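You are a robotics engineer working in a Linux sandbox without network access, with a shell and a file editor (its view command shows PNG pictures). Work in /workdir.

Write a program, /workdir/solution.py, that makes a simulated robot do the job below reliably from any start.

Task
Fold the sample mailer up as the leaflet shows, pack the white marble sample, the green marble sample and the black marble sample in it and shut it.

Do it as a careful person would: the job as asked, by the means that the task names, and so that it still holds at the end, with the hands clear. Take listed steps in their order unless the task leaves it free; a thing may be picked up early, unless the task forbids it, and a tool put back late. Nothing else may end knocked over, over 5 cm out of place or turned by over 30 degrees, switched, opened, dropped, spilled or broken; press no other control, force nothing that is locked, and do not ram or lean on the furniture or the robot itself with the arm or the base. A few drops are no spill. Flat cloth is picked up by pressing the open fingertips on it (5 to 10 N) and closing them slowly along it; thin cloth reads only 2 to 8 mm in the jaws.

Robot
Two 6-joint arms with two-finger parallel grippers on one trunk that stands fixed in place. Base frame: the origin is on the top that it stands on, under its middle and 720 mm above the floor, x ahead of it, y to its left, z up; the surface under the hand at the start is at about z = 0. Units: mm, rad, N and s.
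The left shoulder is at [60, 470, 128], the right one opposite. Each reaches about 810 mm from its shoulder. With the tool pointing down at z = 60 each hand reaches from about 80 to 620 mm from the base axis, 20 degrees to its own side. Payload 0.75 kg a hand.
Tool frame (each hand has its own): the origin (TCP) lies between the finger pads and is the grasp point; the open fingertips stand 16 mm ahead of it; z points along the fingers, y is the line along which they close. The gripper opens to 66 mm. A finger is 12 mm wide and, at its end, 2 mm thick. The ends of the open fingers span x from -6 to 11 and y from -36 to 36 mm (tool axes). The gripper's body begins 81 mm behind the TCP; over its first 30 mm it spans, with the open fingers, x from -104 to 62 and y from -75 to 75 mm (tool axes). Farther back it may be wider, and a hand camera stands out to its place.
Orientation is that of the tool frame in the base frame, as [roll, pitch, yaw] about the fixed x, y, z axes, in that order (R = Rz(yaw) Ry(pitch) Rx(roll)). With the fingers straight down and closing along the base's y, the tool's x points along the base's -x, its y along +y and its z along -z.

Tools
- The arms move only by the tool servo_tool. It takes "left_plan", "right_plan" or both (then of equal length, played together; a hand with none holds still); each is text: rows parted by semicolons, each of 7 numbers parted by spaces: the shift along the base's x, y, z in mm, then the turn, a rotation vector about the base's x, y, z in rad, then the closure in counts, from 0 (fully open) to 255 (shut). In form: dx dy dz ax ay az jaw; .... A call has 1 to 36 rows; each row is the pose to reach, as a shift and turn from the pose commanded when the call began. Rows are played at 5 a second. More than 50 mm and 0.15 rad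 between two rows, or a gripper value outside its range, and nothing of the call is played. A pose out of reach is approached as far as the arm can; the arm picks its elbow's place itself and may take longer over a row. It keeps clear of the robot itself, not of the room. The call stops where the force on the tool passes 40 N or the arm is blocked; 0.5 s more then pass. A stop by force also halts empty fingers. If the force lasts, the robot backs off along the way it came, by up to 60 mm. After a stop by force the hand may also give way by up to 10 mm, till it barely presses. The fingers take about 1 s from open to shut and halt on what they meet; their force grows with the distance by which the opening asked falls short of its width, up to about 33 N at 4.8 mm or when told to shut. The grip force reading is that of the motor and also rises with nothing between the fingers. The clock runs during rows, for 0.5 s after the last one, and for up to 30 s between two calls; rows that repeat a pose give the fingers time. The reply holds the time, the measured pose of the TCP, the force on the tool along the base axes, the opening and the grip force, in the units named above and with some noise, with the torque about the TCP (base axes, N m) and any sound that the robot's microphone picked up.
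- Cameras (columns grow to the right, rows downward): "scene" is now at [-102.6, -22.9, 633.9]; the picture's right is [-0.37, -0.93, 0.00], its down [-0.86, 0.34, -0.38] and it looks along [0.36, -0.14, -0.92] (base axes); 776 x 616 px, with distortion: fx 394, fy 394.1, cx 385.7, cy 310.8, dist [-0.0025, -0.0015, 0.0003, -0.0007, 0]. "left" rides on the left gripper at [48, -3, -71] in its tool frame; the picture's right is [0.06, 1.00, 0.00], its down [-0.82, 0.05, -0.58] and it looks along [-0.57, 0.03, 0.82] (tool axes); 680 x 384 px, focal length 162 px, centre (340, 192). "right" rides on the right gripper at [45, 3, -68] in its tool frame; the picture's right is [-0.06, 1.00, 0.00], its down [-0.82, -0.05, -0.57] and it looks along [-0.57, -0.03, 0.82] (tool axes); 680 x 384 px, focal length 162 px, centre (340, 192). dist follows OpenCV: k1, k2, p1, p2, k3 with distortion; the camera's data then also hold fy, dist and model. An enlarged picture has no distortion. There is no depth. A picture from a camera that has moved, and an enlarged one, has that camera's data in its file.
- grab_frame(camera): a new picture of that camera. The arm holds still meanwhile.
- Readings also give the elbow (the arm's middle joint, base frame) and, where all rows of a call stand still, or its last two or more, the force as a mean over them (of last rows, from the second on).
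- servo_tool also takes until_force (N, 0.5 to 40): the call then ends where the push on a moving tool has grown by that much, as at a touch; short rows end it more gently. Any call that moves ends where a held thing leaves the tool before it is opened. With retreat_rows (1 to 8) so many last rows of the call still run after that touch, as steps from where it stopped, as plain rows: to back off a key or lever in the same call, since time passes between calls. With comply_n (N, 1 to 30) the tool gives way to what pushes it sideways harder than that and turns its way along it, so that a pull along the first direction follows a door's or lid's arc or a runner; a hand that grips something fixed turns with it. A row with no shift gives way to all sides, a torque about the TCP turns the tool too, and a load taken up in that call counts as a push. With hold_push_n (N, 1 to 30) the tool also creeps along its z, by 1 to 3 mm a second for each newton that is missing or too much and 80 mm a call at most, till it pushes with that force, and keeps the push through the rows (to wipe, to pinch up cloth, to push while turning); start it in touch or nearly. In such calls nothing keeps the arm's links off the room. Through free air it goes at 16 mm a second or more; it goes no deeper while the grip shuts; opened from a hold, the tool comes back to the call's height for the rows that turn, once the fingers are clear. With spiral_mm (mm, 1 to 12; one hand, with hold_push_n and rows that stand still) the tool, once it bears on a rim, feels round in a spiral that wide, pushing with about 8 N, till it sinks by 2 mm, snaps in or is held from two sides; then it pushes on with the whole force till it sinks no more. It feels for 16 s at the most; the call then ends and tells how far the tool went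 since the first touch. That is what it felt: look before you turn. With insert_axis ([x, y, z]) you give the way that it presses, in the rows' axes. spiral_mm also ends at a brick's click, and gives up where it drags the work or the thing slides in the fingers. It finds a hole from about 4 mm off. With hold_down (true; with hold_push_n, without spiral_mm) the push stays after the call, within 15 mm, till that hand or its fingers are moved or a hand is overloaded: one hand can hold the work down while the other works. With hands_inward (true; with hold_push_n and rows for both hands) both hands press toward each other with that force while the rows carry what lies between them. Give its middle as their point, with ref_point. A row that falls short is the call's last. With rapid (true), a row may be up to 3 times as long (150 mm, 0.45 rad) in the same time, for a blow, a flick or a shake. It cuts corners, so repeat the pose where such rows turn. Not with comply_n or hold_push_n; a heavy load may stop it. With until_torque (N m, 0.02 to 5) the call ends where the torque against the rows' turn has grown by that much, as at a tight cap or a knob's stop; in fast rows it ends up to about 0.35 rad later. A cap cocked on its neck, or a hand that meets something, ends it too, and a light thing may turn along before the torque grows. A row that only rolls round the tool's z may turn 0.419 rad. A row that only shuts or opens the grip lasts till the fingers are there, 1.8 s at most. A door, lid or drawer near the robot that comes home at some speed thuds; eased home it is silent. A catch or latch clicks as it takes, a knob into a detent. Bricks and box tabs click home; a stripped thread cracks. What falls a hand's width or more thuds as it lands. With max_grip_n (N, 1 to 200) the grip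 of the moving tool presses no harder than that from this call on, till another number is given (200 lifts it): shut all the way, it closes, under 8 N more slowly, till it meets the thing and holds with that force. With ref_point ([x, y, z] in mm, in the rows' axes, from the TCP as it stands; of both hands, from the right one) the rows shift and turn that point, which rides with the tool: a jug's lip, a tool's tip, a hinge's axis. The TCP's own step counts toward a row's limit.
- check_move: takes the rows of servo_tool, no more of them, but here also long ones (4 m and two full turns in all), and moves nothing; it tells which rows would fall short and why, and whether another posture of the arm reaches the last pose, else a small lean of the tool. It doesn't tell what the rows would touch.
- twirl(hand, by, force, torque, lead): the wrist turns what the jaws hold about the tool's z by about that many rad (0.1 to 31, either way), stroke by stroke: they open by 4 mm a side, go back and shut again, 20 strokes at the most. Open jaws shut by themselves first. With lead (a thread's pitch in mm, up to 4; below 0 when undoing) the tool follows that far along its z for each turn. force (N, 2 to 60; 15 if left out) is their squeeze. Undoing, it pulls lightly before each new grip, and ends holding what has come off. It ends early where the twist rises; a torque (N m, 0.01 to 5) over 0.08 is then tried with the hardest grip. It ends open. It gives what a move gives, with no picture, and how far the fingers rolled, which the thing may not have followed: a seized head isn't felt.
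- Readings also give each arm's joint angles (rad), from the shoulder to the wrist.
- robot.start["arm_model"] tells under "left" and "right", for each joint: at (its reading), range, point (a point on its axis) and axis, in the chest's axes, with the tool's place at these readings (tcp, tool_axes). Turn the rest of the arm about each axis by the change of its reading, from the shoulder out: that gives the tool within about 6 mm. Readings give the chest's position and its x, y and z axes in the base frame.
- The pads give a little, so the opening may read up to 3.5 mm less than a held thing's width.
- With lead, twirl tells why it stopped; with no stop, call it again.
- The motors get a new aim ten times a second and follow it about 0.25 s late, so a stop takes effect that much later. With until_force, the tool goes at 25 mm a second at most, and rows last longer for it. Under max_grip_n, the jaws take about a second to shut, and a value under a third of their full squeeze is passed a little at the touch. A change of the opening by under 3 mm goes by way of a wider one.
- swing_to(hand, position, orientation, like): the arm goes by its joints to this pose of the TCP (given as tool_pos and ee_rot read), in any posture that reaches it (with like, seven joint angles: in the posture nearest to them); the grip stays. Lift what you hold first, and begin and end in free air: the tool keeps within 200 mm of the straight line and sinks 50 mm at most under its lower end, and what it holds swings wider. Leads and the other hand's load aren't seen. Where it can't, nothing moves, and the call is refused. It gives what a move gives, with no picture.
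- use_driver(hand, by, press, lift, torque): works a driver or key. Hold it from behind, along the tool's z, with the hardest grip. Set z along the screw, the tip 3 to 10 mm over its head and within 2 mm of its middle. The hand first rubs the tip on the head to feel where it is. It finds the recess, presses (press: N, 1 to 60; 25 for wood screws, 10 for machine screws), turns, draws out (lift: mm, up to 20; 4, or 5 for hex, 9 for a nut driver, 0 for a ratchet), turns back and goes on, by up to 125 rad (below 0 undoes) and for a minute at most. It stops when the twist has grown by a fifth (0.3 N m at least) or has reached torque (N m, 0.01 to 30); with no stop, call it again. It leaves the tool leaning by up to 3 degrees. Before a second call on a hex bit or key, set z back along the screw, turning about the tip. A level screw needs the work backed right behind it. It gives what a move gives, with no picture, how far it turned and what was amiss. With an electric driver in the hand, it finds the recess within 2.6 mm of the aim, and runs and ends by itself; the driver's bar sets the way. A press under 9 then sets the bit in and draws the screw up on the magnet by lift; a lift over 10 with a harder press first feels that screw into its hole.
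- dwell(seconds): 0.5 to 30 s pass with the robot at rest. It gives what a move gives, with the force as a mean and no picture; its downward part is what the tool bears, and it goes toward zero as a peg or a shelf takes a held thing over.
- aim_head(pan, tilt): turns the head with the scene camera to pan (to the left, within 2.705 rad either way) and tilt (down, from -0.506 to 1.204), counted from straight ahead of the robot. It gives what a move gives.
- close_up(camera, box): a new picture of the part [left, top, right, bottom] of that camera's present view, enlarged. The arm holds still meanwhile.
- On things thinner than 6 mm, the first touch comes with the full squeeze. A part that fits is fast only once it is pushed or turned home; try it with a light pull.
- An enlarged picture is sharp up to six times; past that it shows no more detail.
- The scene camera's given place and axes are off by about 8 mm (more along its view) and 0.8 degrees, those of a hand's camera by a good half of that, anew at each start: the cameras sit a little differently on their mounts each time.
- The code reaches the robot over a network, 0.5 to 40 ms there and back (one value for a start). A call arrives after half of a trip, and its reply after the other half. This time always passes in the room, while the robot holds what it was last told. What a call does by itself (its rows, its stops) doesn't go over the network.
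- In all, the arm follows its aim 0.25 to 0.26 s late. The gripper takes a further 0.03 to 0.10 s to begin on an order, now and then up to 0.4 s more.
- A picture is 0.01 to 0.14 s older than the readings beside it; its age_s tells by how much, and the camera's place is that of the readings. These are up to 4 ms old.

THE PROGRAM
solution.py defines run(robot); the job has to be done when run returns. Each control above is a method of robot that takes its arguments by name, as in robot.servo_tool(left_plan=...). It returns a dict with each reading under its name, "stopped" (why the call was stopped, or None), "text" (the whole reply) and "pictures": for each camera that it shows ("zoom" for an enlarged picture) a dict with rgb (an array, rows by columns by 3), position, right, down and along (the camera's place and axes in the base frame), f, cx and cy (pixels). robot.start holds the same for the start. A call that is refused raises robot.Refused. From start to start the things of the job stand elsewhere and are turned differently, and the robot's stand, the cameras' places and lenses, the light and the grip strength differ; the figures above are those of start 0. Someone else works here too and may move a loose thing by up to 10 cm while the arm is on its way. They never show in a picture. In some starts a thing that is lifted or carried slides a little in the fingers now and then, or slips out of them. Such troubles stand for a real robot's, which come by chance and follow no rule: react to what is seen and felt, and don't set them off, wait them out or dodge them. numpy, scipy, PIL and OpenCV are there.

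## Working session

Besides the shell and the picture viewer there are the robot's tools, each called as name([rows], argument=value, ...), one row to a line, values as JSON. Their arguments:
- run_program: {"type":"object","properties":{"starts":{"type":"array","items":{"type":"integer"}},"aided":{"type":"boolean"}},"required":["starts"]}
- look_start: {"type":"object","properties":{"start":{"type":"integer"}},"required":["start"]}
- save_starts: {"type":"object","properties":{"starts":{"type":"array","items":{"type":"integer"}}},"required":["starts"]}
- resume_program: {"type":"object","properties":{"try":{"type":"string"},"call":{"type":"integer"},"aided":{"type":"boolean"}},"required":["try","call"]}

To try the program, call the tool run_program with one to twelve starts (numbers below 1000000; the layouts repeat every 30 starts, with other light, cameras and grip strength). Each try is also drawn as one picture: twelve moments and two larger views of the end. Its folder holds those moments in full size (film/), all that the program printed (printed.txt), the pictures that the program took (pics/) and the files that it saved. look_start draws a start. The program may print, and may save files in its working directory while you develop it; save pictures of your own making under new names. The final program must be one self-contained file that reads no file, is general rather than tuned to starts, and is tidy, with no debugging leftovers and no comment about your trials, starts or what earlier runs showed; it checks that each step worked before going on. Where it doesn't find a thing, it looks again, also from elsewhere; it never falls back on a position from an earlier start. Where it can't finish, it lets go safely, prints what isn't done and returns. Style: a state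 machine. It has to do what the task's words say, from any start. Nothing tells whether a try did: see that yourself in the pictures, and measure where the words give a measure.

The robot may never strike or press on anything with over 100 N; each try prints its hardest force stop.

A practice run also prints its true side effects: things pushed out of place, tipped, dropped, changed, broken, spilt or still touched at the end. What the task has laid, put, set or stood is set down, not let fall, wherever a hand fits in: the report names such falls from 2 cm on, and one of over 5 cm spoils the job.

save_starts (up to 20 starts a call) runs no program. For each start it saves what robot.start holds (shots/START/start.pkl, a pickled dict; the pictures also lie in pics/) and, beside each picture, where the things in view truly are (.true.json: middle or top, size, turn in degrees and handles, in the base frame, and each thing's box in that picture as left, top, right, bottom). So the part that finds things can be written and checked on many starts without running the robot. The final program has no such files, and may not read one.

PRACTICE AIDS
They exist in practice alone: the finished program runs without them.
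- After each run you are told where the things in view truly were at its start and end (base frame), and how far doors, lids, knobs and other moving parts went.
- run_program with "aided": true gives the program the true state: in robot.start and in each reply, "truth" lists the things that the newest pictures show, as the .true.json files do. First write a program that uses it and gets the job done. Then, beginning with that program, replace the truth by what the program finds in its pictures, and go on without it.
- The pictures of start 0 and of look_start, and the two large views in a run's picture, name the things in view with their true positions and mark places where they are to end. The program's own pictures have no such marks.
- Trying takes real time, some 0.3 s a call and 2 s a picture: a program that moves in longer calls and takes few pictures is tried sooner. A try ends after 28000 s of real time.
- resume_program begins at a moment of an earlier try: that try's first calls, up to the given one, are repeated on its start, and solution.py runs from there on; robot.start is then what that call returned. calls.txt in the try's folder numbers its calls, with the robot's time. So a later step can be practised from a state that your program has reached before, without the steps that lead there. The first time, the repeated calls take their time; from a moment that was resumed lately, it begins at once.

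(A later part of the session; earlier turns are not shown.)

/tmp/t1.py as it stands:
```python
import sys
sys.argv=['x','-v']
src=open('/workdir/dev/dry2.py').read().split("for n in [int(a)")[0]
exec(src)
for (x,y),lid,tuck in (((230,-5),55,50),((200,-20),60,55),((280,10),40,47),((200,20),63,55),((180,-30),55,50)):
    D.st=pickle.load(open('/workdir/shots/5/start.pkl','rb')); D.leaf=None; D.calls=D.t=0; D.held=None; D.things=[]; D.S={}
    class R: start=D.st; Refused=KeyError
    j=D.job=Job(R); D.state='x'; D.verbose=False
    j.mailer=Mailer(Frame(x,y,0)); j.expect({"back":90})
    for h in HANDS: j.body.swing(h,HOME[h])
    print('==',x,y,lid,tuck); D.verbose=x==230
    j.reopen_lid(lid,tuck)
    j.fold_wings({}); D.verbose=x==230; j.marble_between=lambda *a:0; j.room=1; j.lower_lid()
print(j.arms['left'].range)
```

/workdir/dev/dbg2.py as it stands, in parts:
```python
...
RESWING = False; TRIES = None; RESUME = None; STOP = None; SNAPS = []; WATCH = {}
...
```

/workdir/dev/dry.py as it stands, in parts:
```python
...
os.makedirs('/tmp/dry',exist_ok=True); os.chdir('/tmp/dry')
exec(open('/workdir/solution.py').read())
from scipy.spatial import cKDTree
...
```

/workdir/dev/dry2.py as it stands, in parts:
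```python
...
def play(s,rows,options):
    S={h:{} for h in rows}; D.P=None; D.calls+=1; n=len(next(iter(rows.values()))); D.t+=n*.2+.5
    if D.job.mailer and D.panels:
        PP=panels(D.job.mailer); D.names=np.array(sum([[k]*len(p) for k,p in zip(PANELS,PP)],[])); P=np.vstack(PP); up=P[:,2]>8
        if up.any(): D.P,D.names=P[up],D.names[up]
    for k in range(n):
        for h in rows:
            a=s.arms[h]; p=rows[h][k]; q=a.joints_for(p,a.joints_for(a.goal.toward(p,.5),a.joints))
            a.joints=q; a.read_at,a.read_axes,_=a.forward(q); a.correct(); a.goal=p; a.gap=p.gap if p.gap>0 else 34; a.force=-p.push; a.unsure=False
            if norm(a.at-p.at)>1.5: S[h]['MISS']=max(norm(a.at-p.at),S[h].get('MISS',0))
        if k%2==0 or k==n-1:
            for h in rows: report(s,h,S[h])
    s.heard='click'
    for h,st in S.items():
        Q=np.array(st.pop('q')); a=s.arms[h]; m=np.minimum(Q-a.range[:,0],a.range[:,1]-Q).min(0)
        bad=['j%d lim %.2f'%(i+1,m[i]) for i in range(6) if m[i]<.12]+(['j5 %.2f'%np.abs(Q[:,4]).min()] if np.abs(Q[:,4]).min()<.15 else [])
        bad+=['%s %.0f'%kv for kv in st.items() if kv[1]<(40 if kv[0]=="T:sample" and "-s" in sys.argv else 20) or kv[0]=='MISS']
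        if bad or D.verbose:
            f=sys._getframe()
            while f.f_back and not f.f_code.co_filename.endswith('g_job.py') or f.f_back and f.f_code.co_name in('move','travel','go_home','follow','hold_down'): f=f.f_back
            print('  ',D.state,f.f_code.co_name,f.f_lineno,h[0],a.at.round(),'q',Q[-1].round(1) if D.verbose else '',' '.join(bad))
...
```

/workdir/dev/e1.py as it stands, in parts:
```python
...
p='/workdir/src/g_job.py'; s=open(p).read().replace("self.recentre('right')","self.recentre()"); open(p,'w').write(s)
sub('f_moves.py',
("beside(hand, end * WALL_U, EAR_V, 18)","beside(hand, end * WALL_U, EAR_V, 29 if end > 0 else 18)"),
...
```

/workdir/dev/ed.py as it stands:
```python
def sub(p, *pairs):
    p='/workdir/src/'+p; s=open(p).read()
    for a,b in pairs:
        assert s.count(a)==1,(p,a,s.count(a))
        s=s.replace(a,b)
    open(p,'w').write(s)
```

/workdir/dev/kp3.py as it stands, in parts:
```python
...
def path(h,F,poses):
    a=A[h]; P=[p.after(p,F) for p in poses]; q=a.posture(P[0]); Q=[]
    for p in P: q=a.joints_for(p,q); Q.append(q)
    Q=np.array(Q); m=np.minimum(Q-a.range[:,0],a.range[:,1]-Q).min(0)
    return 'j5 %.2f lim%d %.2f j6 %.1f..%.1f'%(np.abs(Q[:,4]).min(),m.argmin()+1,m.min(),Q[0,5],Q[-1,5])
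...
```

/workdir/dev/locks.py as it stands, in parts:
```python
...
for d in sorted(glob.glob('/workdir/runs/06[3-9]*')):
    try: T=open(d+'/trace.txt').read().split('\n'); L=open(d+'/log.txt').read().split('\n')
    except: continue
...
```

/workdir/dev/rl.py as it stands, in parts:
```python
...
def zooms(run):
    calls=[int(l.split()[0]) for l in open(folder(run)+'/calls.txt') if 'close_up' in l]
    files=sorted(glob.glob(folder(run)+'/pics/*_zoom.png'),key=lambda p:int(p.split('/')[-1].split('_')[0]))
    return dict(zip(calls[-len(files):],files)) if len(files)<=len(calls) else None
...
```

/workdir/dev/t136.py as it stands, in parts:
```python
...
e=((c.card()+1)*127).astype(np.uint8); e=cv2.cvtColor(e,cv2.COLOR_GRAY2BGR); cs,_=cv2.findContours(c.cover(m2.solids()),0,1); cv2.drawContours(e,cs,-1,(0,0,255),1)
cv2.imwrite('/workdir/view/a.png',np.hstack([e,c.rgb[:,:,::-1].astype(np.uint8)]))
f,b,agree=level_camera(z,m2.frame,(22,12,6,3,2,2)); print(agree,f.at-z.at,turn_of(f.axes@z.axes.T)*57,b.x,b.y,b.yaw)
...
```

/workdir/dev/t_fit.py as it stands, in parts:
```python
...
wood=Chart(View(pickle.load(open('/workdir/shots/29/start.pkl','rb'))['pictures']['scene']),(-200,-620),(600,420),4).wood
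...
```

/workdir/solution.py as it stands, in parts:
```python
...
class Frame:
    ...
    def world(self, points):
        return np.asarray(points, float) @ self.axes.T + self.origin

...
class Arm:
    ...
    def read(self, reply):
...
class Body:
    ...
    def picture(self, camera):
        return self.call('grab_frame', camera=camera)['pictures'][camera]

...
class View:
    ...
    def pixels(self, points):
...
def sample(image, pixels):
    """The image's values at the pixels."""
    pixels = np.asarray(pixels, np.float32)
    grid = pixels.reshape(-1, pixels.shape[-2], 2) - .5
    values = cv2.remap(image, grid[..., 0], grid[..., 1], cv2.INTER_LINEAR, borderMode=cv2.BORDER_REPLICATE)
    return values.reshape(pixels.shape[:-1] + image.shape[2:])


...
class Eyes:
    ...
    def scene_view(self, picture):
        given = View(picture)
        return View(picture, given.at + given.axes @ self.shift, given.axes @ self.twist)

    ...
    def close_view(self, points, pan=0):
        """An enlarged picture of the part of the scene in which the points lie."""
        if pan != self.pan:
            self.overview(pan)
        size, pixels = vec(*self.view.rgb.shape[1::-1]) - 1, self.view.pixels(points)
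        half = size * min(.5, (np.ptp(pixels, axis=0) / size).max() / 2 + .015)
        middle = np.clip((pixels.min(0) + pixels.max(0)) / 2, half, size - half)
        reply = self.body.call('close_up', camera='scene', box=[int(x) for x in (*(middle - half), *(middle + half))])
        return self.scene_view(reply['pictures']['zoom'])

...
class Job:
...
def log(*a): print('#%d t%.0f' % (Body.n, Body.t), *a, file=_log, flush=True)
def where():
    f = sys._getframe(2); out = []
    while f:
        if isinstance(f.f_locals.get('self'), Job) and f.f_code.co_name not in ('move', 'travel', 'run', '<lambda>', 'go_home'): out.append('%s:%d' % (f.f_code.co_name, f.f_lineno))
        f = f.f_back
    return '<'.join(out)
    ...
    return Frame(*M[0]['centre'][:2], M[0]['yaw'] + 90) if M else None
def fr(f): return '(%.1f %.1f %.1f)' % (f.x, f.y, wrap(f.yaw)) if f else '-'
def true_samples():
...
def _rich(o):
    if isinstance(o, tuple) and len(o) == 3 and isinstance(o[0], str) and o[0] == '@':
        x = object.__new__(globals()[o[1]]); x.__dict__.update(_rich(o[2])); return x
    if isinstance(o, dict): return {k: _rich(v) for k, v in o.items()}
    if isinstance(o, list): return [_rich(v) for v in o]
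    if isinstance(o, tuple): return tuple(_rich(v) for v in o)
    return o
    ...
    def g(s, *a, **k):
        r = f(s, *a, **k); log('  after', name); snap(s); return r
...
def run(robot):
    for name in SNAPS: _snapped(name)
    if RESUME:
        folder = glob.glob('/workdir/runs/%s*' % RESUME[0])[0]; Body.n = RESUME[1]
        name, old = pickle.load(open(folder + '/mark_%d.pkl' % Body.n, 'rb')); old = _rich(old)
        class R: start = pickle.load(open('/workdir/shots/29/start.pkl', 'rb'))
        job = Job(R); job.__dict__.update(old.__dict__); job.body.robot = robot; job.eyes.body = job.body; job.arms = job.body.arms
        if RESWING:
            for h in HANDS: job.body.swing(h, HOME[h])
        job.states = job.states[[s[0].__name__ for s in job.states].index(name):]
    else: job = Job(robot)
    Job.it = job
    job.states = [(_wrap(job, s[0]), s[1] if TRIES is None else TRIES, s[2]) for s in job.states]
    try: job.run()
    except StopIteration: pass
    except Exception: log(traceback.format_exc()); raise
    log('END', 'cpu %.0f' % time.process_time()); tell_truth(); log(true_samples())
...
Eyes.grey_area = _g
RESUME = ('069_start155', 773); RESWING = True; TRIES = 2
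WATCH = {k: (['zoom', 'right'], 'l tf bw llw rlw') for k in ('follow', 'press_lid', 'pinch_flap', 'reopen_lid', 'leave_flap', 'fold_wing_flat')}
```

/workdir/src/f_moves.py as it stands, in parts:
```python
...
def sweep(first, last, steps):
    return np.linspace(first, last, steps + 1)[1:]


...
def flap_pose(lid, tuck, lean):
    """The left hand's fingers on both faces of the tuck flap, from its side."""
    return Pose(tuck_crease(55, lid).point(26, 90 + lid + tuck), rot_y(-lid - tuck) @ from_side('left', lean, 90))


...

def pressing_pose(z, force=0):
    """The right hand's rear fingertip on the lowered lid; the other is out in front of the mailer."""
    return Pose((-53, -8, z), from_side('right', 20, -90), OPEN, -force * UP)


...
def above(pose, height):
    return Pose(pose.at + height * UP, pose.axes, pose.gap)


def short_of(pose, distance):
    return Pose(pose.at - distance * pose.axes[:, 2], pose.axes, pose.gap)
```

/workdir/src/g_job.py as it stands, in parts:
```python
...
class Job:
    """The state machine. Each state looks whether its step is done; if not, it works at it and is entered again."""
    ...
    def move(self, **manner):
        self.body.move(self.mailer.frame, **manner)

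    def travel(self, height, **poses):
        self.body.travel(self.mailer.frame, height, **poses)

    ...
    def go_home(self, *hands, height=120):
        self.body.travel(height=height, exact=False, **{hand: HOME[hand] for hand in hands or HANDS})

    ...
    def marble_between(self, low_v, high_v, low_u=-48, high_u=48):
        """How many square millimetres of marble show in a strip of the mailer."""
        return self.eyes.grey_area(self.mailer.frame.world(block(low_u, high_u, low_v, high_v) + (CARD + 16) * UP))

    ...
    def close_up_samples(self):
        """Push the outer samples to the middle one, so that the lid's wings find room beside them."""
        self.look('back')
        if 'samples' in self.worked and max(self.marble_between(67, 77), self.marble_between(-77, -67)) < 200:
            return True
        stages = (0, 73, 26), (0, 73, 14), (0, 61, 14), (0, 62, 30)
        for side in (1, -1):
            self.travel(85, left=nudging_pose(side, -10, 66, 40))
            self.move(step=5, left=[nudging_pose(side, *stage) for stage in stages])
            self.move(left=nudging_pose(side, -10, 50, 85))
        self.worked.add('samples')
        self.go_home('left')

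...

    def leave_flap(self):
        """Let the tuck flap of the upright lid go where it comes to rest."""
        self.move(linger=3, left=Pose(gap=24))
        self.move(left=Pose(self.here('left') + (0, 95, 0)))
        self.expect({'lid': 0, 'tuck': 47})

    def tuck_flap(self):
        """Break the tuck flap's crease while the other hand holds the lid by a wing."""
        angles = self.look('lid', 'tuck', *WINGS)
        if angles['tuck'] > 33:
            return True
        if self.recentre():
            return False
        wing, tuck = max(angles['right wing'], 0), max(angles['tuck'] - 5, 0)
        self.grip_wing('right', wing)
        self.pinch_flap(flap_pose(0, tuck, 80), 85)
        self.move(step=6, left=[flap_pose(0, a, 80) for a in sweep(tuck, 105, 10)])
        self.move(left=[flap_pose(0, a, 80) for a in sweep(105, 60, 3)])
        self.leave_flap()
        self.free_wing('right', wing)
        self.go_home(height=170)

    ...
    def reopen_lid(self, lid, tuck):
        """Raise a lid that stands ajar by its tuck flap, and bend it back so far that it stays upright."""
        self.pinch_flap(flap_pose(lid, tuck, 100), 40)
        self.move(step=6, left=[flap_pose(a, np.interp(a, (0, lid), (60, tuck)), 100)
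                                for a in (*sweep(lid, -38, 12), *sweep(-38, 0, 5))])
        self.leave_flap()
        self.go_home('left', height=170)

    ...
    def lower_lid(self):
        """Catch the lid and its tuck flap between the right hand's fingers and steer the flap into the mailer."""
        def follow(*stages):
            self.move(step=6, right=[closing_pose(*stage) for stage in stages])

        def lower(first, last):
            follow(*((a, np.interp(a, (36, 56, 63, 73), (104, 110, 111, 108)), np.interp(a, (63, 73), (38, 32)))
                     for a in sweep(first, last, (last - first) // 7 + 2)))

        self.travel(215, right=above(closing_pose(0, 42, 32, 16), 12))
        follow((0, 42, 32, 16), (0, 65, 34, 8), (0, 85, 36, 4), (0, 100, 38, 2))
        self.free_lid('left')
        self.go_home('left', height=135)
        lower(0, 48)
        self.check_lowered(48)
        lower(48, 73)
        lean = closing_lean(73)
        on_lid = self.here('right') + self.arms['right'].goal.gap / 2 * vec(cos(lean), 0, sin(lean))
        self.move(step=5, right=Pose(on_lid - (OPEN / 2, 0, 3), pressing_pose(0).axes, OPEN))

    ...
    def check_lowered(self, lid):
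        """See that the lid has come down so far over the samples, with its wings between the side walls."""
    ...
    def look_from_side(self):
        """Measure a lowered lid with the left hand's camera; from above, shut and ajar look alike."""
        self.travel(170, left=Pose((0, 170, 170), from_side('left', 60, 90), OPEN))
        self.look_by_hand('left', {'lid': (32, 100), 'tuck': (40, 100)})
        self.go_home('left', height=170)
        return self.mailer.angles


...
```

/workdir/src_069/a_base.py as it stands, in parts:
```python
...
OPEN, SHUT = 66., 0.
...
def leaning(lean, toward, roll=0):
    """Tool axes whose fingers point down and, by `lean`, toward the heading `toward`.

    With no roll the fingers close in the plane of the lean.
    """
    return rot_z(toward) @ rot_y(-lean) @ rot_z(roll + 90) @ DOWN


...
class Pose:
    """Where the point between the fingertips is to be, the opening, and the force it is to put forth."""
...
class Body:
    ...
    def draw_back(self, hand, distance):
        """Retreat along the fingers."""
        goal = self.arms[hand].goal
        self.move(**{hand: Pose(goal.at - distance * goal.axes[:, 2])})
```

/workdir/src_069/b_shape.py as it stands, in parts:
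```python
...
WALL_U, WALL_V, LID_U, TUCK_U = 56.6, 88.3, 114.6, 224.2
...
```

```bash
cd /workdir && cat > /tmp/m2.py <<'EOF'
import glob,json,sys,os,re
os.chdir('/tmp')
exec(open('/workdir/solution.py').read().split('\nRESUME = (')[0])
ims=[]
for d in sorted(sum([glob.glob('/workdir/runs/%s_start*'%a) for a in sys.argv[1:]],[])):
    if not os.path.exists(d+'/log.txt'): continue
    L=open(d+'/log.txt').read(); m=re.findall(r'#(\d+) t\d+ STATE tuck_flap',L)
    if len(m)<2: continue
    n=int(m[0]); job=_rich(pickle.load(open(d+'/mark_%d.pkl'%n,'rb'))[1])
    pics=[f for f in sorted(glob.glob(d+'/pics/*.png'),key=lambda f:int(f.split('/')[-1].split('_')[0])) if not f.split('/')[-1].startswith('000')]
    calls=[int(l.split()[0]) for l in open(d+'/calls.txt') if 'close_up' in l or 'grab_frame' in l]
    f=dict(zip(calls,pics)).get(n+1)
    if not f or 'zoom' not in f: print(d,'?',f); continue
    p=json.load(open(f[:-4]+'.json')); p['rgb']=cv2.imread(f)[:,:,::-1].copy(); p.setdefault('f',p.get('fx'))
    view=job.eyes.scene_view(p); F=job.mailer.frame
    u,v=np.meshgrid(np.arange(55,-50,-.6),np.arange(90,-90,-.6),indexing='ij'); px=view.pixels(F.world(np.dstack([u,v,19+0*u])))
    im=np.ascontiguousarray(sample(view.rgb.astype(np.float32),px)[:,:,::-1].clip(0,255).astype(np.uint8))
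    lg=np.log(im.astype(float)+4); g=((lg[...,2]-lg[...,0]-job.eyes.wood[0])<-.2).astype(np.uint8); g=cv2.morphologyEx(g,cv2.MORPH_OPEN,np.ones((7,7)))[15:-25]
    cols=np.where(g.sum(0)>6)[0]; print(d.split('/')[-1],'%.1f %.1f'%(90-.6*cols.min(),90-.6*cols.max()), re.findall(r'STATE close_up_samples',L).__len__())
    for k in (66,-66): cv2.line(im,(int((90-k)/.6),0),(int((90-k)/.6),999),(0,0,255),1)
    cv2.putText(im,d[-3:],(130,14),0,.5,(0,255,255),1); ims.append(im)
while len(ims)%5: ims.append(ims[0]*0)
cv2.imwrite('/workdir/view/a.png',np.vstack([np.hstack(ims[k:k+5]) for k in range(0,len(ims),5)]))
EOF
python3 /tmp/m2.py 065 066 069 | tr '\n' ';'
```

```text
065_start120 56.4 -61.2 1;065_start121 58.2 -61.2 1;065_start122 62.4 -61.2 1;065_start123 59.4 -61.8 1;065_start124 58.2 -63.0 1;065_start128 58.2 -57.6 1;065_start131 60.6 -60.6 1;065_start133 57.6 -61.2 1;065_start134 59.4 -61.2 1;065_start135 57.6 -61.8 1;065_start137 58.2 -60.6 1;066_start130 60.0 -62.4 2;066_start132 57.6 -61.2 2;066_start136 59.4 -63.6 2;066_start140 58.8 -61.8 2;066_start142 58.8 -66.0 2;066_start143 60.6 -61.2 2;066_start144 57.6 -63.6 2;066_start145 57.6 -64.2 2;066_start146 59.4 -61.8 2;066_start147 53.4 -64.2 2;066_start149 57.0 -60.6 2;069_start155 57.0 -64.8 2;
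```

View /workdir/view/a.png

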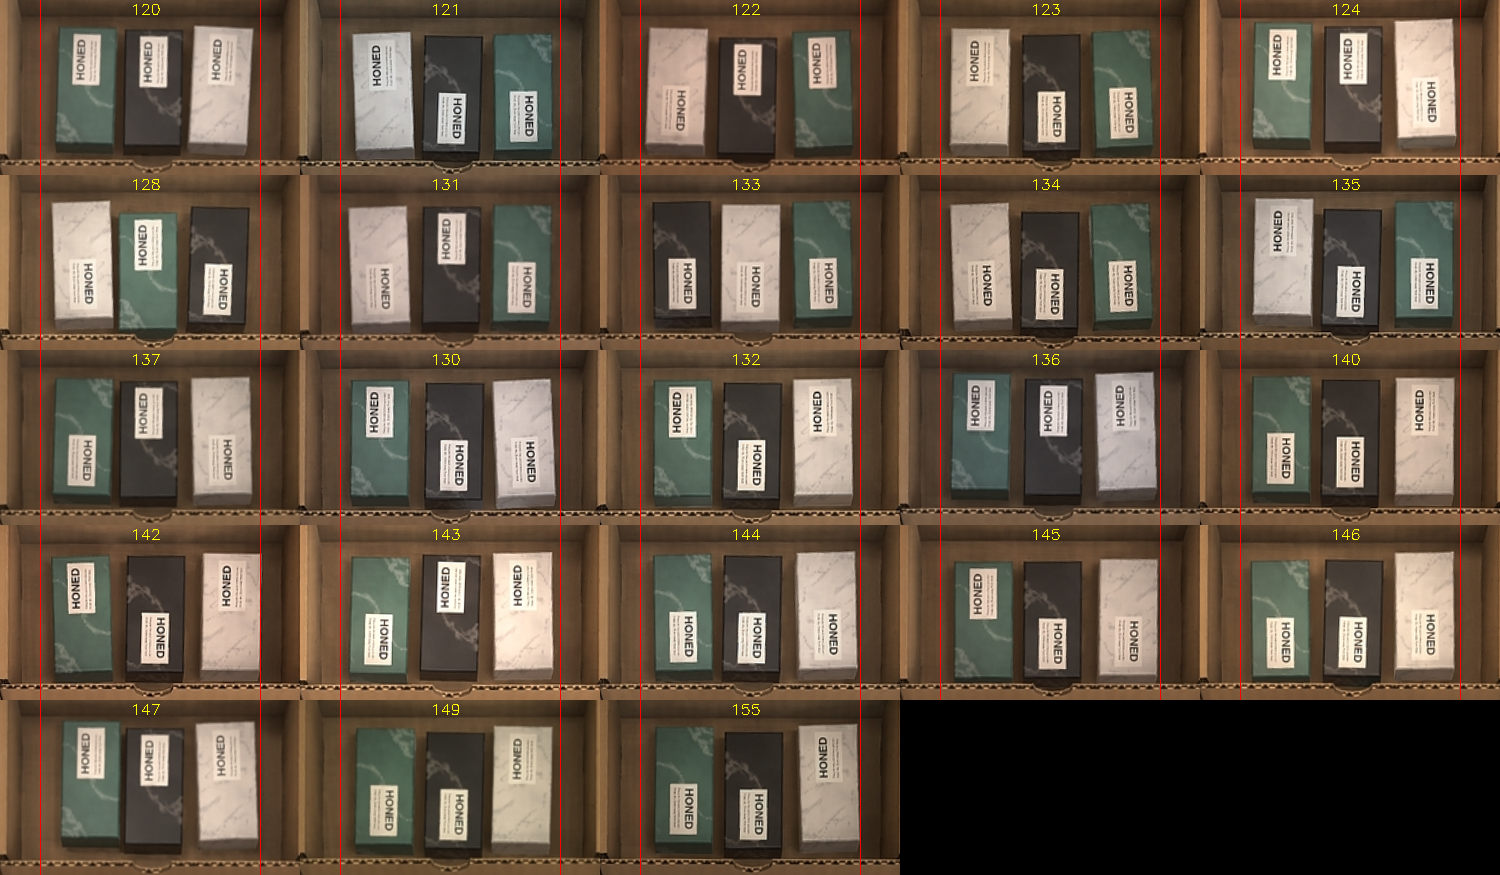

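```bash
cd /workdir && grep -h -A4 "STATE close_up_samples" runs/066_*/log.txt | grep grey | awk '{print $4}' | tr '\n' ' '; cd dev && cat > /tmp/e5.py <<'EOF'
from ed import sub
sub('g_job.py',
('''max(self.marble_between(67, 77), self.marble_between(-77, -67)) < 200:''','''max(self.marble_between(62, 77), self.marble_between(-77, -62)) < 200:'''),
('''        stages = (0, 73, 26), (0, 73, 14), (0, 61, 14), (0, 62, 30)
        for side in (1, -1):
''','''        for side, v in (1, 60), (-1, 56):
            stages = (0, 73, 26), (0, 73, 14), (0, v, 14), (0, v + 1, 30)
'''))
EOF
PYTHONPATH=. python3 /tmp/e5.py; cd ..; cat > dev/r1.py <<'EOF'
RESUME = ('069_start155', 640); RESWING = True; TRIES = 4
WATCH = {k: (['zoom', 'right'], 'l tf bw llw rlw') for k in ('follow', 'press_lid', 'reopen_lid', 'leave_flap')}
_cp = closing_pose; _ll = Job.lower_lid; N = [0]
def closing_pose(lid, *a):
    p = _cp(lid, *a)
    return above(p, 16) if N[0] == 1 and lid < 15 else p
def lower_lid(s):
    N[0] += 1; _ll(s)
Job.lower_lid = lower_lid
EOF
./mk dbg2.py r1.py
```

```text
0 0 0 0 0 0 0 0 0 0 0 0 0 0 0 0 0 0 0 0 0 0 
```

resume_program(try="071_start155", call=640, aided=true)

```text
start 155: the program ran to its end; ended at 1350 s after 143 calls; force stops 0; side effects: none; picture: runs/075_start155/film.png
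truly, at the start (base frame, mm): sample mailer middle [175.0, -325.0, 2.0], turned -102.0 degrees; marble sample middle [102.0, 48.0, 8.0], turned -111.0 degrees; sample mailer inside top [179.0, -325.0, 3.0], turned -102.0 degrees; marble sample middle [265.0, -75.0, 8.0], turned -72.0 degrees; marble sample middle [292.0, 95.0, 8.0], turned -152.0 degrees; tumbler barrel middle [415.0, 425.0, 50.0], turned -90.0 degrees; sample mailer right lid wing middle [321.0, -457.0, 2.0], turned to 0.0 degrees (shut 90.0, open 0.0); sample mailer lid middle [341.0, -361.0, 2.0], turned to -0.0 degrees (shut 90.0, open 0.0); sample mailer tuck flap middle [419.0, -378.0, 2.0], turned to -0.0 degrees (shut 90.0, open 0.0); sample mailer right back ear middle [234.0, -450.0, 2.0], turned to 0.0 degrees (shut 90.0, open 0.0); thumb nut middle [395.0, 315.0, 8.0], turned 90.0 degrees; sample mailer back wall middle [259.0, -343.0, 2.0], turned to -0.0 degrees (shut 90.0, open 0.0); barrel lid middle [295.0, 315.0, 13.0], turned -90.0 degrees; tumbler frame middle [365.0, 663.0, 48.0], turned -90.0 degrees; sample mailer left lid wing middle [362.0, -265.0, 2.0], turned to 0.0 degrees (shut 90.0, open 0.0); sample mailer right outer wall middle [150.0, -439.0, 2.0], turned to -0.0 degrees (shut 90.0, open 0.0)
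truly, at the end (base frame, mm): sample mailer middle [269.0, -6.0, 2.0], turned -87.0 degrees; marble sample middle [275.0, -53.0, 11.0], turned 4.0 degrees; sample mailer inside top [273.0, -5.0, 3.0], turned -87.0 degrees; marble sample middle [270.0, 37.0, 11.0], turned -178.0 degrees; marble sample middle [268.0, -6.0, 11.0], turned -177.0 degrees; barrel lid middle [295.0, 315.0, 13.0], turned -90.0 degrees; tumbler barrel middle [415.0, 425.0, 50.0], turned -90.0 degrees; thumb nut middle [395.0, 315.0, 8.0], turned 90.0 degrees; bearing block middle [240.0, 585.0, 14.0], turned -93.0 degrees; bearing block middle [240.0, 645.0, 14.0], turned -80.0 degrees; sample mailer left lid wing middle [300.0, 69.0, 114.0], turned to 100.4 degrees (shut 90.0, open 0.0); sample mailer left wall top middle [264.0, 79.0, 60.0], turned to 80.2 degrees (shut 90.0, open 0.0); leaflet middle [554.0, -250.0, 133.0], turned -89.0 degrees; sample mailer left outer wall middle [264.0, 83.0, 31.0], turned to 89.6 degrees (shut 90.0, open 0.0); bearing block middle [240.0, 705.0, 14.0], turned -98.0 degrees; sample mailer left front ear middle [230.0, 77.0, 32.0], turned to 89.4 degrees (shut 90.0, open 0.0)
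truly, parts that move: sample mailer right lid wing turns from 90 (shut) to 0 (open) degrees: 0 at the start, -2.9 to 166.7 on the way, 99.7 at the end; sample mailer lid turns from 90 (shut) to 0 (open) degrees: -0 at the start, -13.1 to 91.8 on the way, 6.2 at the end; sample mailer tuck flap turns from 90 (shut) to 0 (open) degrees: -0 at the start, -0 to 90.6 on the way, 31.9 at the end; sample mailer right back ear turns from 90 (shut) to 0 (open) degrees: 0 at the start, 0 to 89.5 on the way, 89.4 at the end; sample mailer back wall turns from 90 (shut) to 0 (open) degrees: -0 at the start, -0 to 91.1 on the way, 87.4 at the end; sample mailer left lid wing turns from 90 (shut) to 0 (open) degrees: 0 at the start, -2.8 to 169.5 on the way, 100.4 at the end; sample mailer right outer wall turns from 90 (shut) to 0 (open) degrees: -0 at the start, -0 to 89.6 on the way, 89.5 at the end; sample mailer left wall top turns from 90 (shut) to 0 (open) degrees: 80.1 at the start, 80.1 to 80.2 on the way, 80.2 at the end
Not done: shutting the lid (it did not take).
```

```bash
cd /workdir && cat runs/075_start155/log.txt | cut -c1-150; grep -n "follow" runs/075_start155/trace.txt | grep "|" | cut -c1-170 | tail -22
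```

```text
#642 t1070 STATE lid cpu 0
#643 t1070   look (227.0 -3.9 1.0) bare 0 l=-7 t=98 lw=-3 rw=-3
#643 t1070      true (223.0 -6.0 0.0) lwt=80 rlw=1
#672 t1143    w follow 1884 l=1 tf=78 bw=85 llw=167 rlw=100 | r F[3. 3. 2.] g42.5
#678 t1157    w follow 1884 l=64 tf=60 llw=99 rlw=100 | r F[0. 0. 4.] g45.3
#679 t1157   grey 0
#680 t1157   look (255.3 0.4 5.2) bare 0 lw=100 rw=103
#680 t1157      true (252.0 -2.0 5.0) fw=89 l=64 lfe=90 liw=99 llw=99 lwt=80 riw=98 rlw=100 row=90 rwt=81 tf=60
#683 t1161    w follow 1884 l=80 tf=73 llw=99 rlw=100 | r F[-0.  1.  3.] g47.0
#687 t1164    w press_lid 1904 l=88 tf=24 llw=99 rlw=100 | r F[ 1. -4. 15.] g65.6
#691 t1175    w press_lid 1907 l=74 tf=34 llw=99 rlw=100 | r F[-0.  0. -1.] g65.6
#694 t1176    w press_lid 1908 l=55 tf=34 bw=91 llw=99 rlw=100 | r F[ 1.  3. -0.] g65.6
#695 t1181 STATE lid cpu 3
#696 t1181   grey 61
#697 t1181   look (271.1 3.0 7.7) bare 0 l=56 t=98 lw=101 rw=106
#697 t1181      true (269.0 0.0 7.0) lfe=90 liw=99 llw=99 low=90 lwt=80
#699 t1186   look (271.0 0.3 6.8) bare 0 l=56 t=31
#699 t1186      true (269.0 0.0 7.0) bw=91 fw=89 l=55 lfe=90 liw=99 llw=99 low=90 lwt=80 tf=34
#707 t1211    w reopen_lid 1848 l=1 tf=58 bw=91 llw=99 rlw=100 | l F[ 2. -3. -2.] g1.8
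#710 t1213    w leave_flap 1802 l=2 tf=46 bw=91 llw=102 rlw=100 | l F[ 1.  0. -0.] g23.9
#713 t1214    w leave_flap 1803 l=2 tf=46 bw=91 llw=99 rlw=100 | l F[ 2. -1. -1.] g23.9
#714 t1219 STATE lid cpu 5
#715 t1219   look (275.7 4.2 7.3) bare 0 l=4 t=100 lw=100 rw=100
#715 t1219      true (272.0 1.0 7.0) lfe=90 liw=99 llw=99 low=90 lwt=80
#722 t1237 STATE lid cpu 6
#723 t1237   look (243.8 -5.3 3.2) bare 0 l=-5 t=101 lw=104 rw=101
#723 t1237      true (240.0 -8.0 2.0) llw=99 low=90 lwt=80 rlw=100
#737 t1273    w follow 1884 l=8 tf=91 bw=83 llw=170 rlw=100 | r F[3. 2. 4.] g42.6
#743 t1286    w follow 1884 l=59 tf=88 bw=83 llw=100 rlw=100 | r F[0. 2. 3.] g45.0
#744 t1286   grey 0
#745 t1286   look (251.8 -4.2 3.7) bare 0 lw=96 rw=95
#745 t1286      true (247.0 -7.0 3.0) bw=83 fw=83 l=59 lfe=89 llw=100 lwt=80 riw=98 rlw=100 row=90 rwt=81 tf=88
#748 t1290    w follow 1884 l=81 tf=67 llw=100 rlw=100 | r F[-3. -2.  9.] g45.9
#752 t1293    w press_lid 1904 l=92 tf=7 llw=100 rlw=100 | r F[ 2. -1. 11.] g66.0
#756 t1303    w press_lid 1907 l=78 tf=21 llw=100 rlw=100 | r F[ 0.  0. -1.] g65.9
#759 t1304    w press_lid 1908 l=57 tf=24 bw=88 llw=100 rlw=100 | r F[2. 3. 1.] g66.0
#760 t1309 STATE lid cpu 8
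#761 t1309   grey 1696
#762 t1309   look (267.4 -2.7 3.8) bare 0 l=54 t=89 lw=84 rw=108
#762 t1309      true (263.0 -6.0 3.0) lfe=89 llw=100 low=90 lwt=80
#765 t1315   look (266.8 -4.6 4.1) bare 0 l=54 t=22
#765 t1315      true (263.0 -6.0 3.0) bw=88 fw=83 l=57 lfe=89 liw=99 llw=100 low=90 lwt=80 tf=24
#776 t1342    w reopen_lid 1848 l=6 tf=56 bw=87 llw=100 rlw=100 | l F[ 2. -2. -1.] g1.8
#779 t1344    w leave_flap 1802 l=7 tf=33 bw=87 llw=101 rlw=100 | l F[ 1. -2. -1.] g23.7
#782 t1345    w leave_flap 1803 l=6 tf=32 bw=87 llw=100 rlw=100 | l F[ 2. -2. -2.] g23.7
#783 t1350 END cpu 10
#783 t1350      true (269.0 -6.0 3.0) lfe=89 llw=100 low=90 lwt=80
#783 t1350 [('(275.0 -53.0 4.0)', 11.0, 0, (np.float64(4.0), np.float64(-47.0))), ('(270.0 37.0 -178.0)', 11.0, 0, (np.float64(3.0), np.float64(43.0))
28:#670 t1143 follow:1884<lower_lid:1891<lid:1842 | r [ 41.9  -8.  174.5] e[-0.5 -0.1  5. ] F[3. 3. 2.] g42.5
34:#676 t1157 follow:1884<lower_lid:1894<lid:1842 | r [-17.8  -8.  105. ] e[-0.1  1.2  1.3] F[0. 0. 4.] g45.3
39:#681 t1161 follow:1884<lower_lid:1896<lid:1842 | r [-26.5  -8.   70.3] e[-1.8  2.4  1.7] F[-0.  1.  3.] g47.0
92:#735 t1273 follow:1884<lower_lid:1891<lid:1842 | r [ 41.9  -8.  158.5] e[ 1.1 -0.8  7.6] F[3. 2. 4.] g42.6
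98:#741 t1286 follow:1884<lower_lid:1894<lid:1842 | r [-17.8  -8.  105. ] e[-2.6  1.9  4.5] F[0. 2. 3.] g45.0
103:#746 t1290 follow:1884<lower_lid:1896<lid:1842 | r [-26.5  -8.   70.3] e[-6.3  4.9  6.4] F[-3. -2.  9.] g45.9
```

```bash
cd /workdir && for d in runs/06[3-6]_start*; do f=$d/log.txt; [ -f $f ] || continue; python3 - $f <<'EOF'
import re,sys
L=open(sys.argv[1]).read().split('STATE lid')
if len(L)>2:
    T=re.findall(r'true \((\S+) (\S+) (\S+)\)(.*)',L[1])
    if len(T)>1: print(sys.argv[1][5:17],'x %.0f dx %.0f'%(float(T[0][0]),float(T[1][0])-float(T[0][0])),*re.findall(r'\b(?:bw|l|tf)=\S+',T[1][3]))
EOF
done
```

```text
063_start100 x 214 dx -6 bw=87 l=42 tf=113
063_start101 x 205 dx 50 bw=88 l=10 tf=50
063_start102 x 204 dx -6 bw=88 l=48 tf=114
063_start107 x 187 dx -5 bw=87 l=50 tf=105
063_start119 x 202 dx -5 bw=87 l=47 tf=110
063_start93/ x 205 dx -3 bw=88 l=48 tf=108
063_start94/ x 198 dx -5 bw=88 l=49 tf=112
063_start95/ x 212 dx -3 bw=87 l=50 tf=107
063_start96/ x 223 dx -3 bw=91 l=42 tf=114
063_start97/ x 215 dx -3 bw=88 l=50 tf=110
063_start98/ x 207 dx -5 bw=87 l=49 tf=112
063_start99/ x 210 dx -1 bw=88 l=50 tf=106
065_start120 x 202 dx -7 bw=87 l=45 tf=112
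065_start121 x 213 dx -4 bw=88 l=45 tf=108
065_start122 x 201 dx -5 bw=86 l=50 tf=110
065_start123 x 207 dx -5 bw=87 l=51 tf=108
065_start124 x 225 dx -3 bw=88 l=43 tf=108
065_start128 x 207 dx -4 bw=87 l=45 tf=108
065_start131 x 209 dx -4 bw=87 l=49 tf=108
065_start133 x 222 dx -6 bw=87 l=44 tf=113
065_start134 x 210 dx -5 bw=86 l=48 tf=111
065_start135 x 222 dx -2 bw=88 l=50 tf=102
065_start137 x 201 dx -6 bw=87 l=47 tf=110
066_start130 x 206 dx -6 bw=87 l=48 tf=114
066_start132 x 208 dx -7 bw=86 l=48 tf=115
066_start136 x 218 dx -4 bw=88 l=44 tf=110
066_start140 x 219 dx -5 bw=87 l=50 tf=113
066_start142 x 230 dx -5 bw=88 l=44 tf=116
066_start143 x 206 dx -3 bw=88 l=50 tf=108
066_start144 x 210 dx -6 bw=86 l=51 tf=114
066_start145 x 199 dx -4 bw=87 l=53 tf=112
066_start146 x 217 dx -4 bw=88 l=50 tf=108
066_start147 x 196 dx -4 bw=87 l=50 tf=112
066_start149 x 217 dx -4 bw=90 l=44 tf=114
```

```bash
cd /workdir/dev && cat > /tmp/e6.py <<'EOF'
from ed import sub
sub('f_moves.py',
('''def pressing_pose(''','''def backing_pose():
    """The left hand's shut fingertips against the outside of the back wall."""
    return Pose((WALL_U + 4, 15, 42), leaning(55, -145), SHUT)


def pressing_pose('''))
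sub('g_job.py',
('''    def leave_flap(self):
        """Let the tuck flap of the upright lid go where it comes to rest."""
''','''    def bend_flap(self, tuck, lean):
        """Bend the pinched tuck flap of the upright lid past square, and let it go where it comes to rest."""
        self.move(step=6, left=[flap_pose(0, a, lean) for a in sweep(tuck, 105, 10)])
        self.move(left=[flap_pose(0, a, lean) for a in sweep(105, 60, 3)])
'''),
('''        self.move(step=6, left=[flap_pose(0, a, 80) for a in sweep(tuck, 105, 10)])
        self.move(left=[flap_pose(0, a, 80) for a in sweep(105, 60, 3)])
        self.leave_flap()
''','''        self.bend_flap(tuck, 80)
'''),
('''        self.move(step=6, left=[flap_pose(a, np.interp(a, (0, lid), (60, tuck)), 100)
                                for a in (*sweep(lid, -38, 12), *sweep(-38, 0, 5))])
        self.leave_flap()
''','''        self.move(step=6, left=[flap_pose(a, tuck, 100) for a in (*sweep(lid, -38, 12), *sweep(-38, 0, 5))])
        self.bend_flap(tuck, 100)
'''),
('''        """Catch the lid and its tuck flap between the right hand's fingers and steer the flap into the mailer."""
''','''        """Catch the lid and its tuck flap between the right hand's fingers and steer the flap into the mailer.

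        A lid that has been down before resists too little to keep the mailer from sliding: the left hand backs it.
        """
'''),
('''        self.go_home('left', height=135)
        lower(0, 48)
        self.check_lowered(48)
        lower(48, 73)
''','''        backed = 'lid' in self.worked
        self.worked.add('lid')
        if backed:
            self.move(left=Pose((130, 135, 118)))
            self.travel(0, left=short_of(backing_pose(), 40))
            self.move(step=5, left=backing_pose())
        else:
            self.go_home('left', height=135)
        lower(0, 48)
        self.check_lowered(48)
        lower(48, 73)
        if backed:
            self.body.draw_back('left', 80)
            self.go_home('left')
'''),
("'tuck': (40, 100)})","'tuck': (16, 100)})"))
EOF
PYTHONPATH=. python3 /tmp/e6.py; sed -i "s/j.room=1; j.lower_lid()/j.room=1; j.worked.add('lid'); D.panels=True; j.lower_lid(); D.panels=False/" /tmp/t1.py; python3 /tmp/t1.py | cut -c1-170 | grep -v "fold_wing\|free_lid"
```

```text
== 230 -5 55 50
   x pinch_flap 624 l [174.  90. 116.] q [ 0.8  0.2  2.6  2.2  1.3 -1.6] 
   x pinch_flap 625 l [174.  50. 116.] q [ 0.9  0.3  2.5  2.3  1.2 -1.5] 
   x pinch_flap 626 l [174.  50. 116.] q [ 0.9  0.3  2.5  2.3  1.2 -1.5] 
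   x reopen_lid 677 l [308.  50. 186.] q [ 0.7  0.3  2.1  2.1  1.4 -0. ] 
   x reopen_lid 677 l [269.  50. 186.] q [ 0.7  0.3  2.2  2.1  1.3 -0.3] 
   x bend_flap 631 l [264.  50. 162.] q [ 0.7  0.2  2.2  2.   1.2 -1.2] 
   x bend_flap 632 l [266.  50. 182.] q [ 0.7  0.3  2.2  2.1  1.3 -0.5] 
   x bend_flap 633 l [266.  50. 182.] q [ 0.7  0.3  2.2  2.1  1.3 -0.5] 
   x bend_flap 634 l [266. 145. 182.] q [ 0.4  0.1  2.4  1.9  1.5 -0.5] 
   x reopen_lid 679 l [230. 400. 200.] q [ 0.4 -0.6  2.1  0.   1.6  0.4] 
   x lower_lid 721 r [286. -29. 215.] q [ 0.9  0.3  1.2  0.5  1.4 -0.3] 
   x lower_lid 721 r [287. -13. 201.] q [ 0.9  0.4  1.1  0.4  1.5 -0.6] 
   x lower_lid 722 r [272. -13. 158.] q [ 1.   0.4  1.3  0.4  1.3 -0.6] 
   x lower_lid 727 l [360. 130. 118.] q [0.5 0.2 2.1 1.4 0.9 1.1] 
   x lower_lid 728 l [317.  29.  65.] q [ 0.7  0.8  1.2  0.9  1.5 -0.5] 
   x lower_lid 729 l [291.  10.  42.] q [ 0.8  0.8  1.3  0.9  1.5 -0.5] 
   x lower 718 r [212. -13. 105.] q [ 1.3  0.2  1.8 -0.2  0.8 -0.2] body:tuck 17
   x lower 718 r [203. -13.  70.] q [ 1.4  0.2  1.9 -0.7  0.7  0.2] 
   x lower_lid 736 l [344.  48.  88.] q [ 0.6  0.8  1.1  0.9  1.6 -0.4] 
   x lower_lid 737 l [230. 400. 200.] q [ 0.4 -0.6  2.1  0.   1.6  0.4] 
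   x lower_lid 740 r [191. -13.  78.] q [ 1.2  0.2  1.7  0.2  0.8 -0.4] 
== 200 -20 60 55
   x lower 718 r [182. -28. 105.] q  body:tuck 17
== 280 10 40 47
   x lower 718 r [262.   2. 105.] q  body:tuck 17
== 200 20 63 55
   x lower 718 r [182.  12. 105.] q  body:tuck 17
   x lower 718 r [173.  12.  70.] q  pole 20
== 180 -30 55 50
   x lower 718 r [162. -38. 105.] q  body:tuck 17
[[-3.1  3.1]
 [-1.8  1.2]
 [ 0.   3.1]
 [-3.1  3.1]
 [-1.8  2.2]
 [-3.1  3.1]]
```

```bash
cd /workdir && sed -i 's/TRIES = 4/TRIES = 7/; s/leave_flap/bend_flap/' dev/r1.py && ./mk dbg2.py r1.py
```

```text
(no output)
```

resume_program(try="071_start155", call=640, aided=true)

```text
start 155: the program ran to its end; ended at 1429 s after 190 calls; force stops 0; side effects: none; picture: runs/076_start155/film.png
truly, at the start (base frame, mm): sample mailer middle [175.0, -325.0, 2.0], turned -102.0 degrees; marble sample middle [102.0, 48.0, 8.0], turned -111.0 degrees; sample mailer inside top [179.0, -325.0, 3.0], turned -102.0 degrees; marble sample middle [265.0, -75.0, 8.0], turned -72.0 degrees; marble sample middle [292.0, 95.0, 8.0], turned -152.0 degrees; tumbler barrel middle [415.0, 425.0, 50.0], turned -90.0 degrees; sample mailer right lid wing middle [321.0, -457.0, 2.0], turned to 0.0 degrees (shut 90.0, open 0.0); sample mailer lid middle [341.0, -361.0, 2.0], turned to -0.0 degrees (shut 90.0, open 0.0); sample mailer tuck flap middle [419.0, -378.0, 2.0], turned to -0.0 degrees (shut 90.0, open 0.0); sample mailer right back ear middle [234.0, -450.0, 2.0], turned to 0.0 degrees (shut 90.0, open 0.0); thumb nut middle [395.0, 315.0, 8.0], turned 90.0 degrees; sample mailer back wall middle [259.0, -343.0, 2.0], turned to -0.0 degrees (shut 90.0, open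 0.0); barrel lid middle [295.0, 315.0, 13.0], turned -90.0 degrees; tumbler frame middle [365.0, 663.0, 48.0], turned -90.0 degrees; sample mailer left lid wing middle [362.0, -265.0, 2.0], turned to 0.0 degrees (shut 90.0, open 0.0); sample mailer right outer wall middle [150.0, -439.0, 2.0], turned to -0.0 degrees (shut 90.0, open 0.0)
truly, at the end (base frame, mm): sample mailer middle [224.0, -3.0, 2.0], turned -89.0 degrees; sample mailer inside top [228.0, -3.0, 3.0], turned -89.0 degrees; barrel lid middle [295.0, 315.0, 13.0], turned -90.0 degrees; tumbler barrel middle [415.0, 425.0, 50.0], turned -90.0 degrees; thumb nut middle [395.0, 315.0, 8.0], turned 90.0 degrees; bearing block middle [240.0, 585.0, 14.0], turned -93.0 degrees; bearing block middle [240.0, 645.0, 14.0], turned -80.0 degrees; sample mailer left wall top middle [223.0, 83.0, 60.0], turned to 80.2 degrees (shut 90.0, open 0.0); leaflet middle [554.0, -250.0, 133.0], turned -89.0 degrees; sample mailer left outer wall middle [223.0, 86.0, 31.0], turned to 89.6 degrees (shut 90.0, open 0.0); sample mailer left back ear middle [257.0, 83.0, 31.0], turned to 89.5 degrees (shut 90.0, open 0.0); bearing block middle [240.0, 705.0, 14.0], turned -98.0 degrees; sample mailer left inner wall middle [223.0, 79.0, 32.0], turned to 99.0 degrees (shut 90.0, open 0.0); sample mailer left front ear middle [190.0, 82.0, 30.0], turned to 89.5 degrees (shut 90.0, open 0.0); sample mailer left lid wing middle [230.0, 71.0, 36.0], turned to 100.6 degrees (shut 90.0, open 0.0); tumbler frame middle [365.0, 663.0, 48.0], turned -90.0 degrees
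truly, parts that move: sample mailer right lid wing turns from 90 (shut) to 0 (open) degrees: 0 at the start, -3.3 to 166.5 on the way, 100.1 at the end; sample mailer lid turns from 90 (shut) to 0 (open) degrees: -0 at the start, -8.8 to 97.9 on the way, 97.5 at the end; sample mailer tuck flap turns from 90 (shut) to 0 (open) degrees: -0 at the start, -0 to 103.5 on the way, 81.2 at the end; sample mailer right back ear turns from 90 (shut) to 0 (open) degrees: 0 at the start, 0 to 89.5 on the way, 89.5 at the end; sample mailer back wall turns from 90 (shut) to 0 (open) degrees: -0 at the start, -0 to 85.8 on the way, 84.8 at the end; sample mailer left lid wing turns from 90 (shut) to 0 (open) degrees: 0 at the start, -2.6 to 171.1 on the way, 100.6 at the end; sample mailer right outer wall turns from 90 (shut) to 0 (open) degrees: -0 at the start, -0 to 89.6 on the way, 89.5 at the end; sample mailer left wall top turns from 90 (shut) to 0 (open) degrees: 80.1 at the start, 80.1 to 80.2 on the way, 80.2 at the end
The mailer is folded, packed and shut.
```

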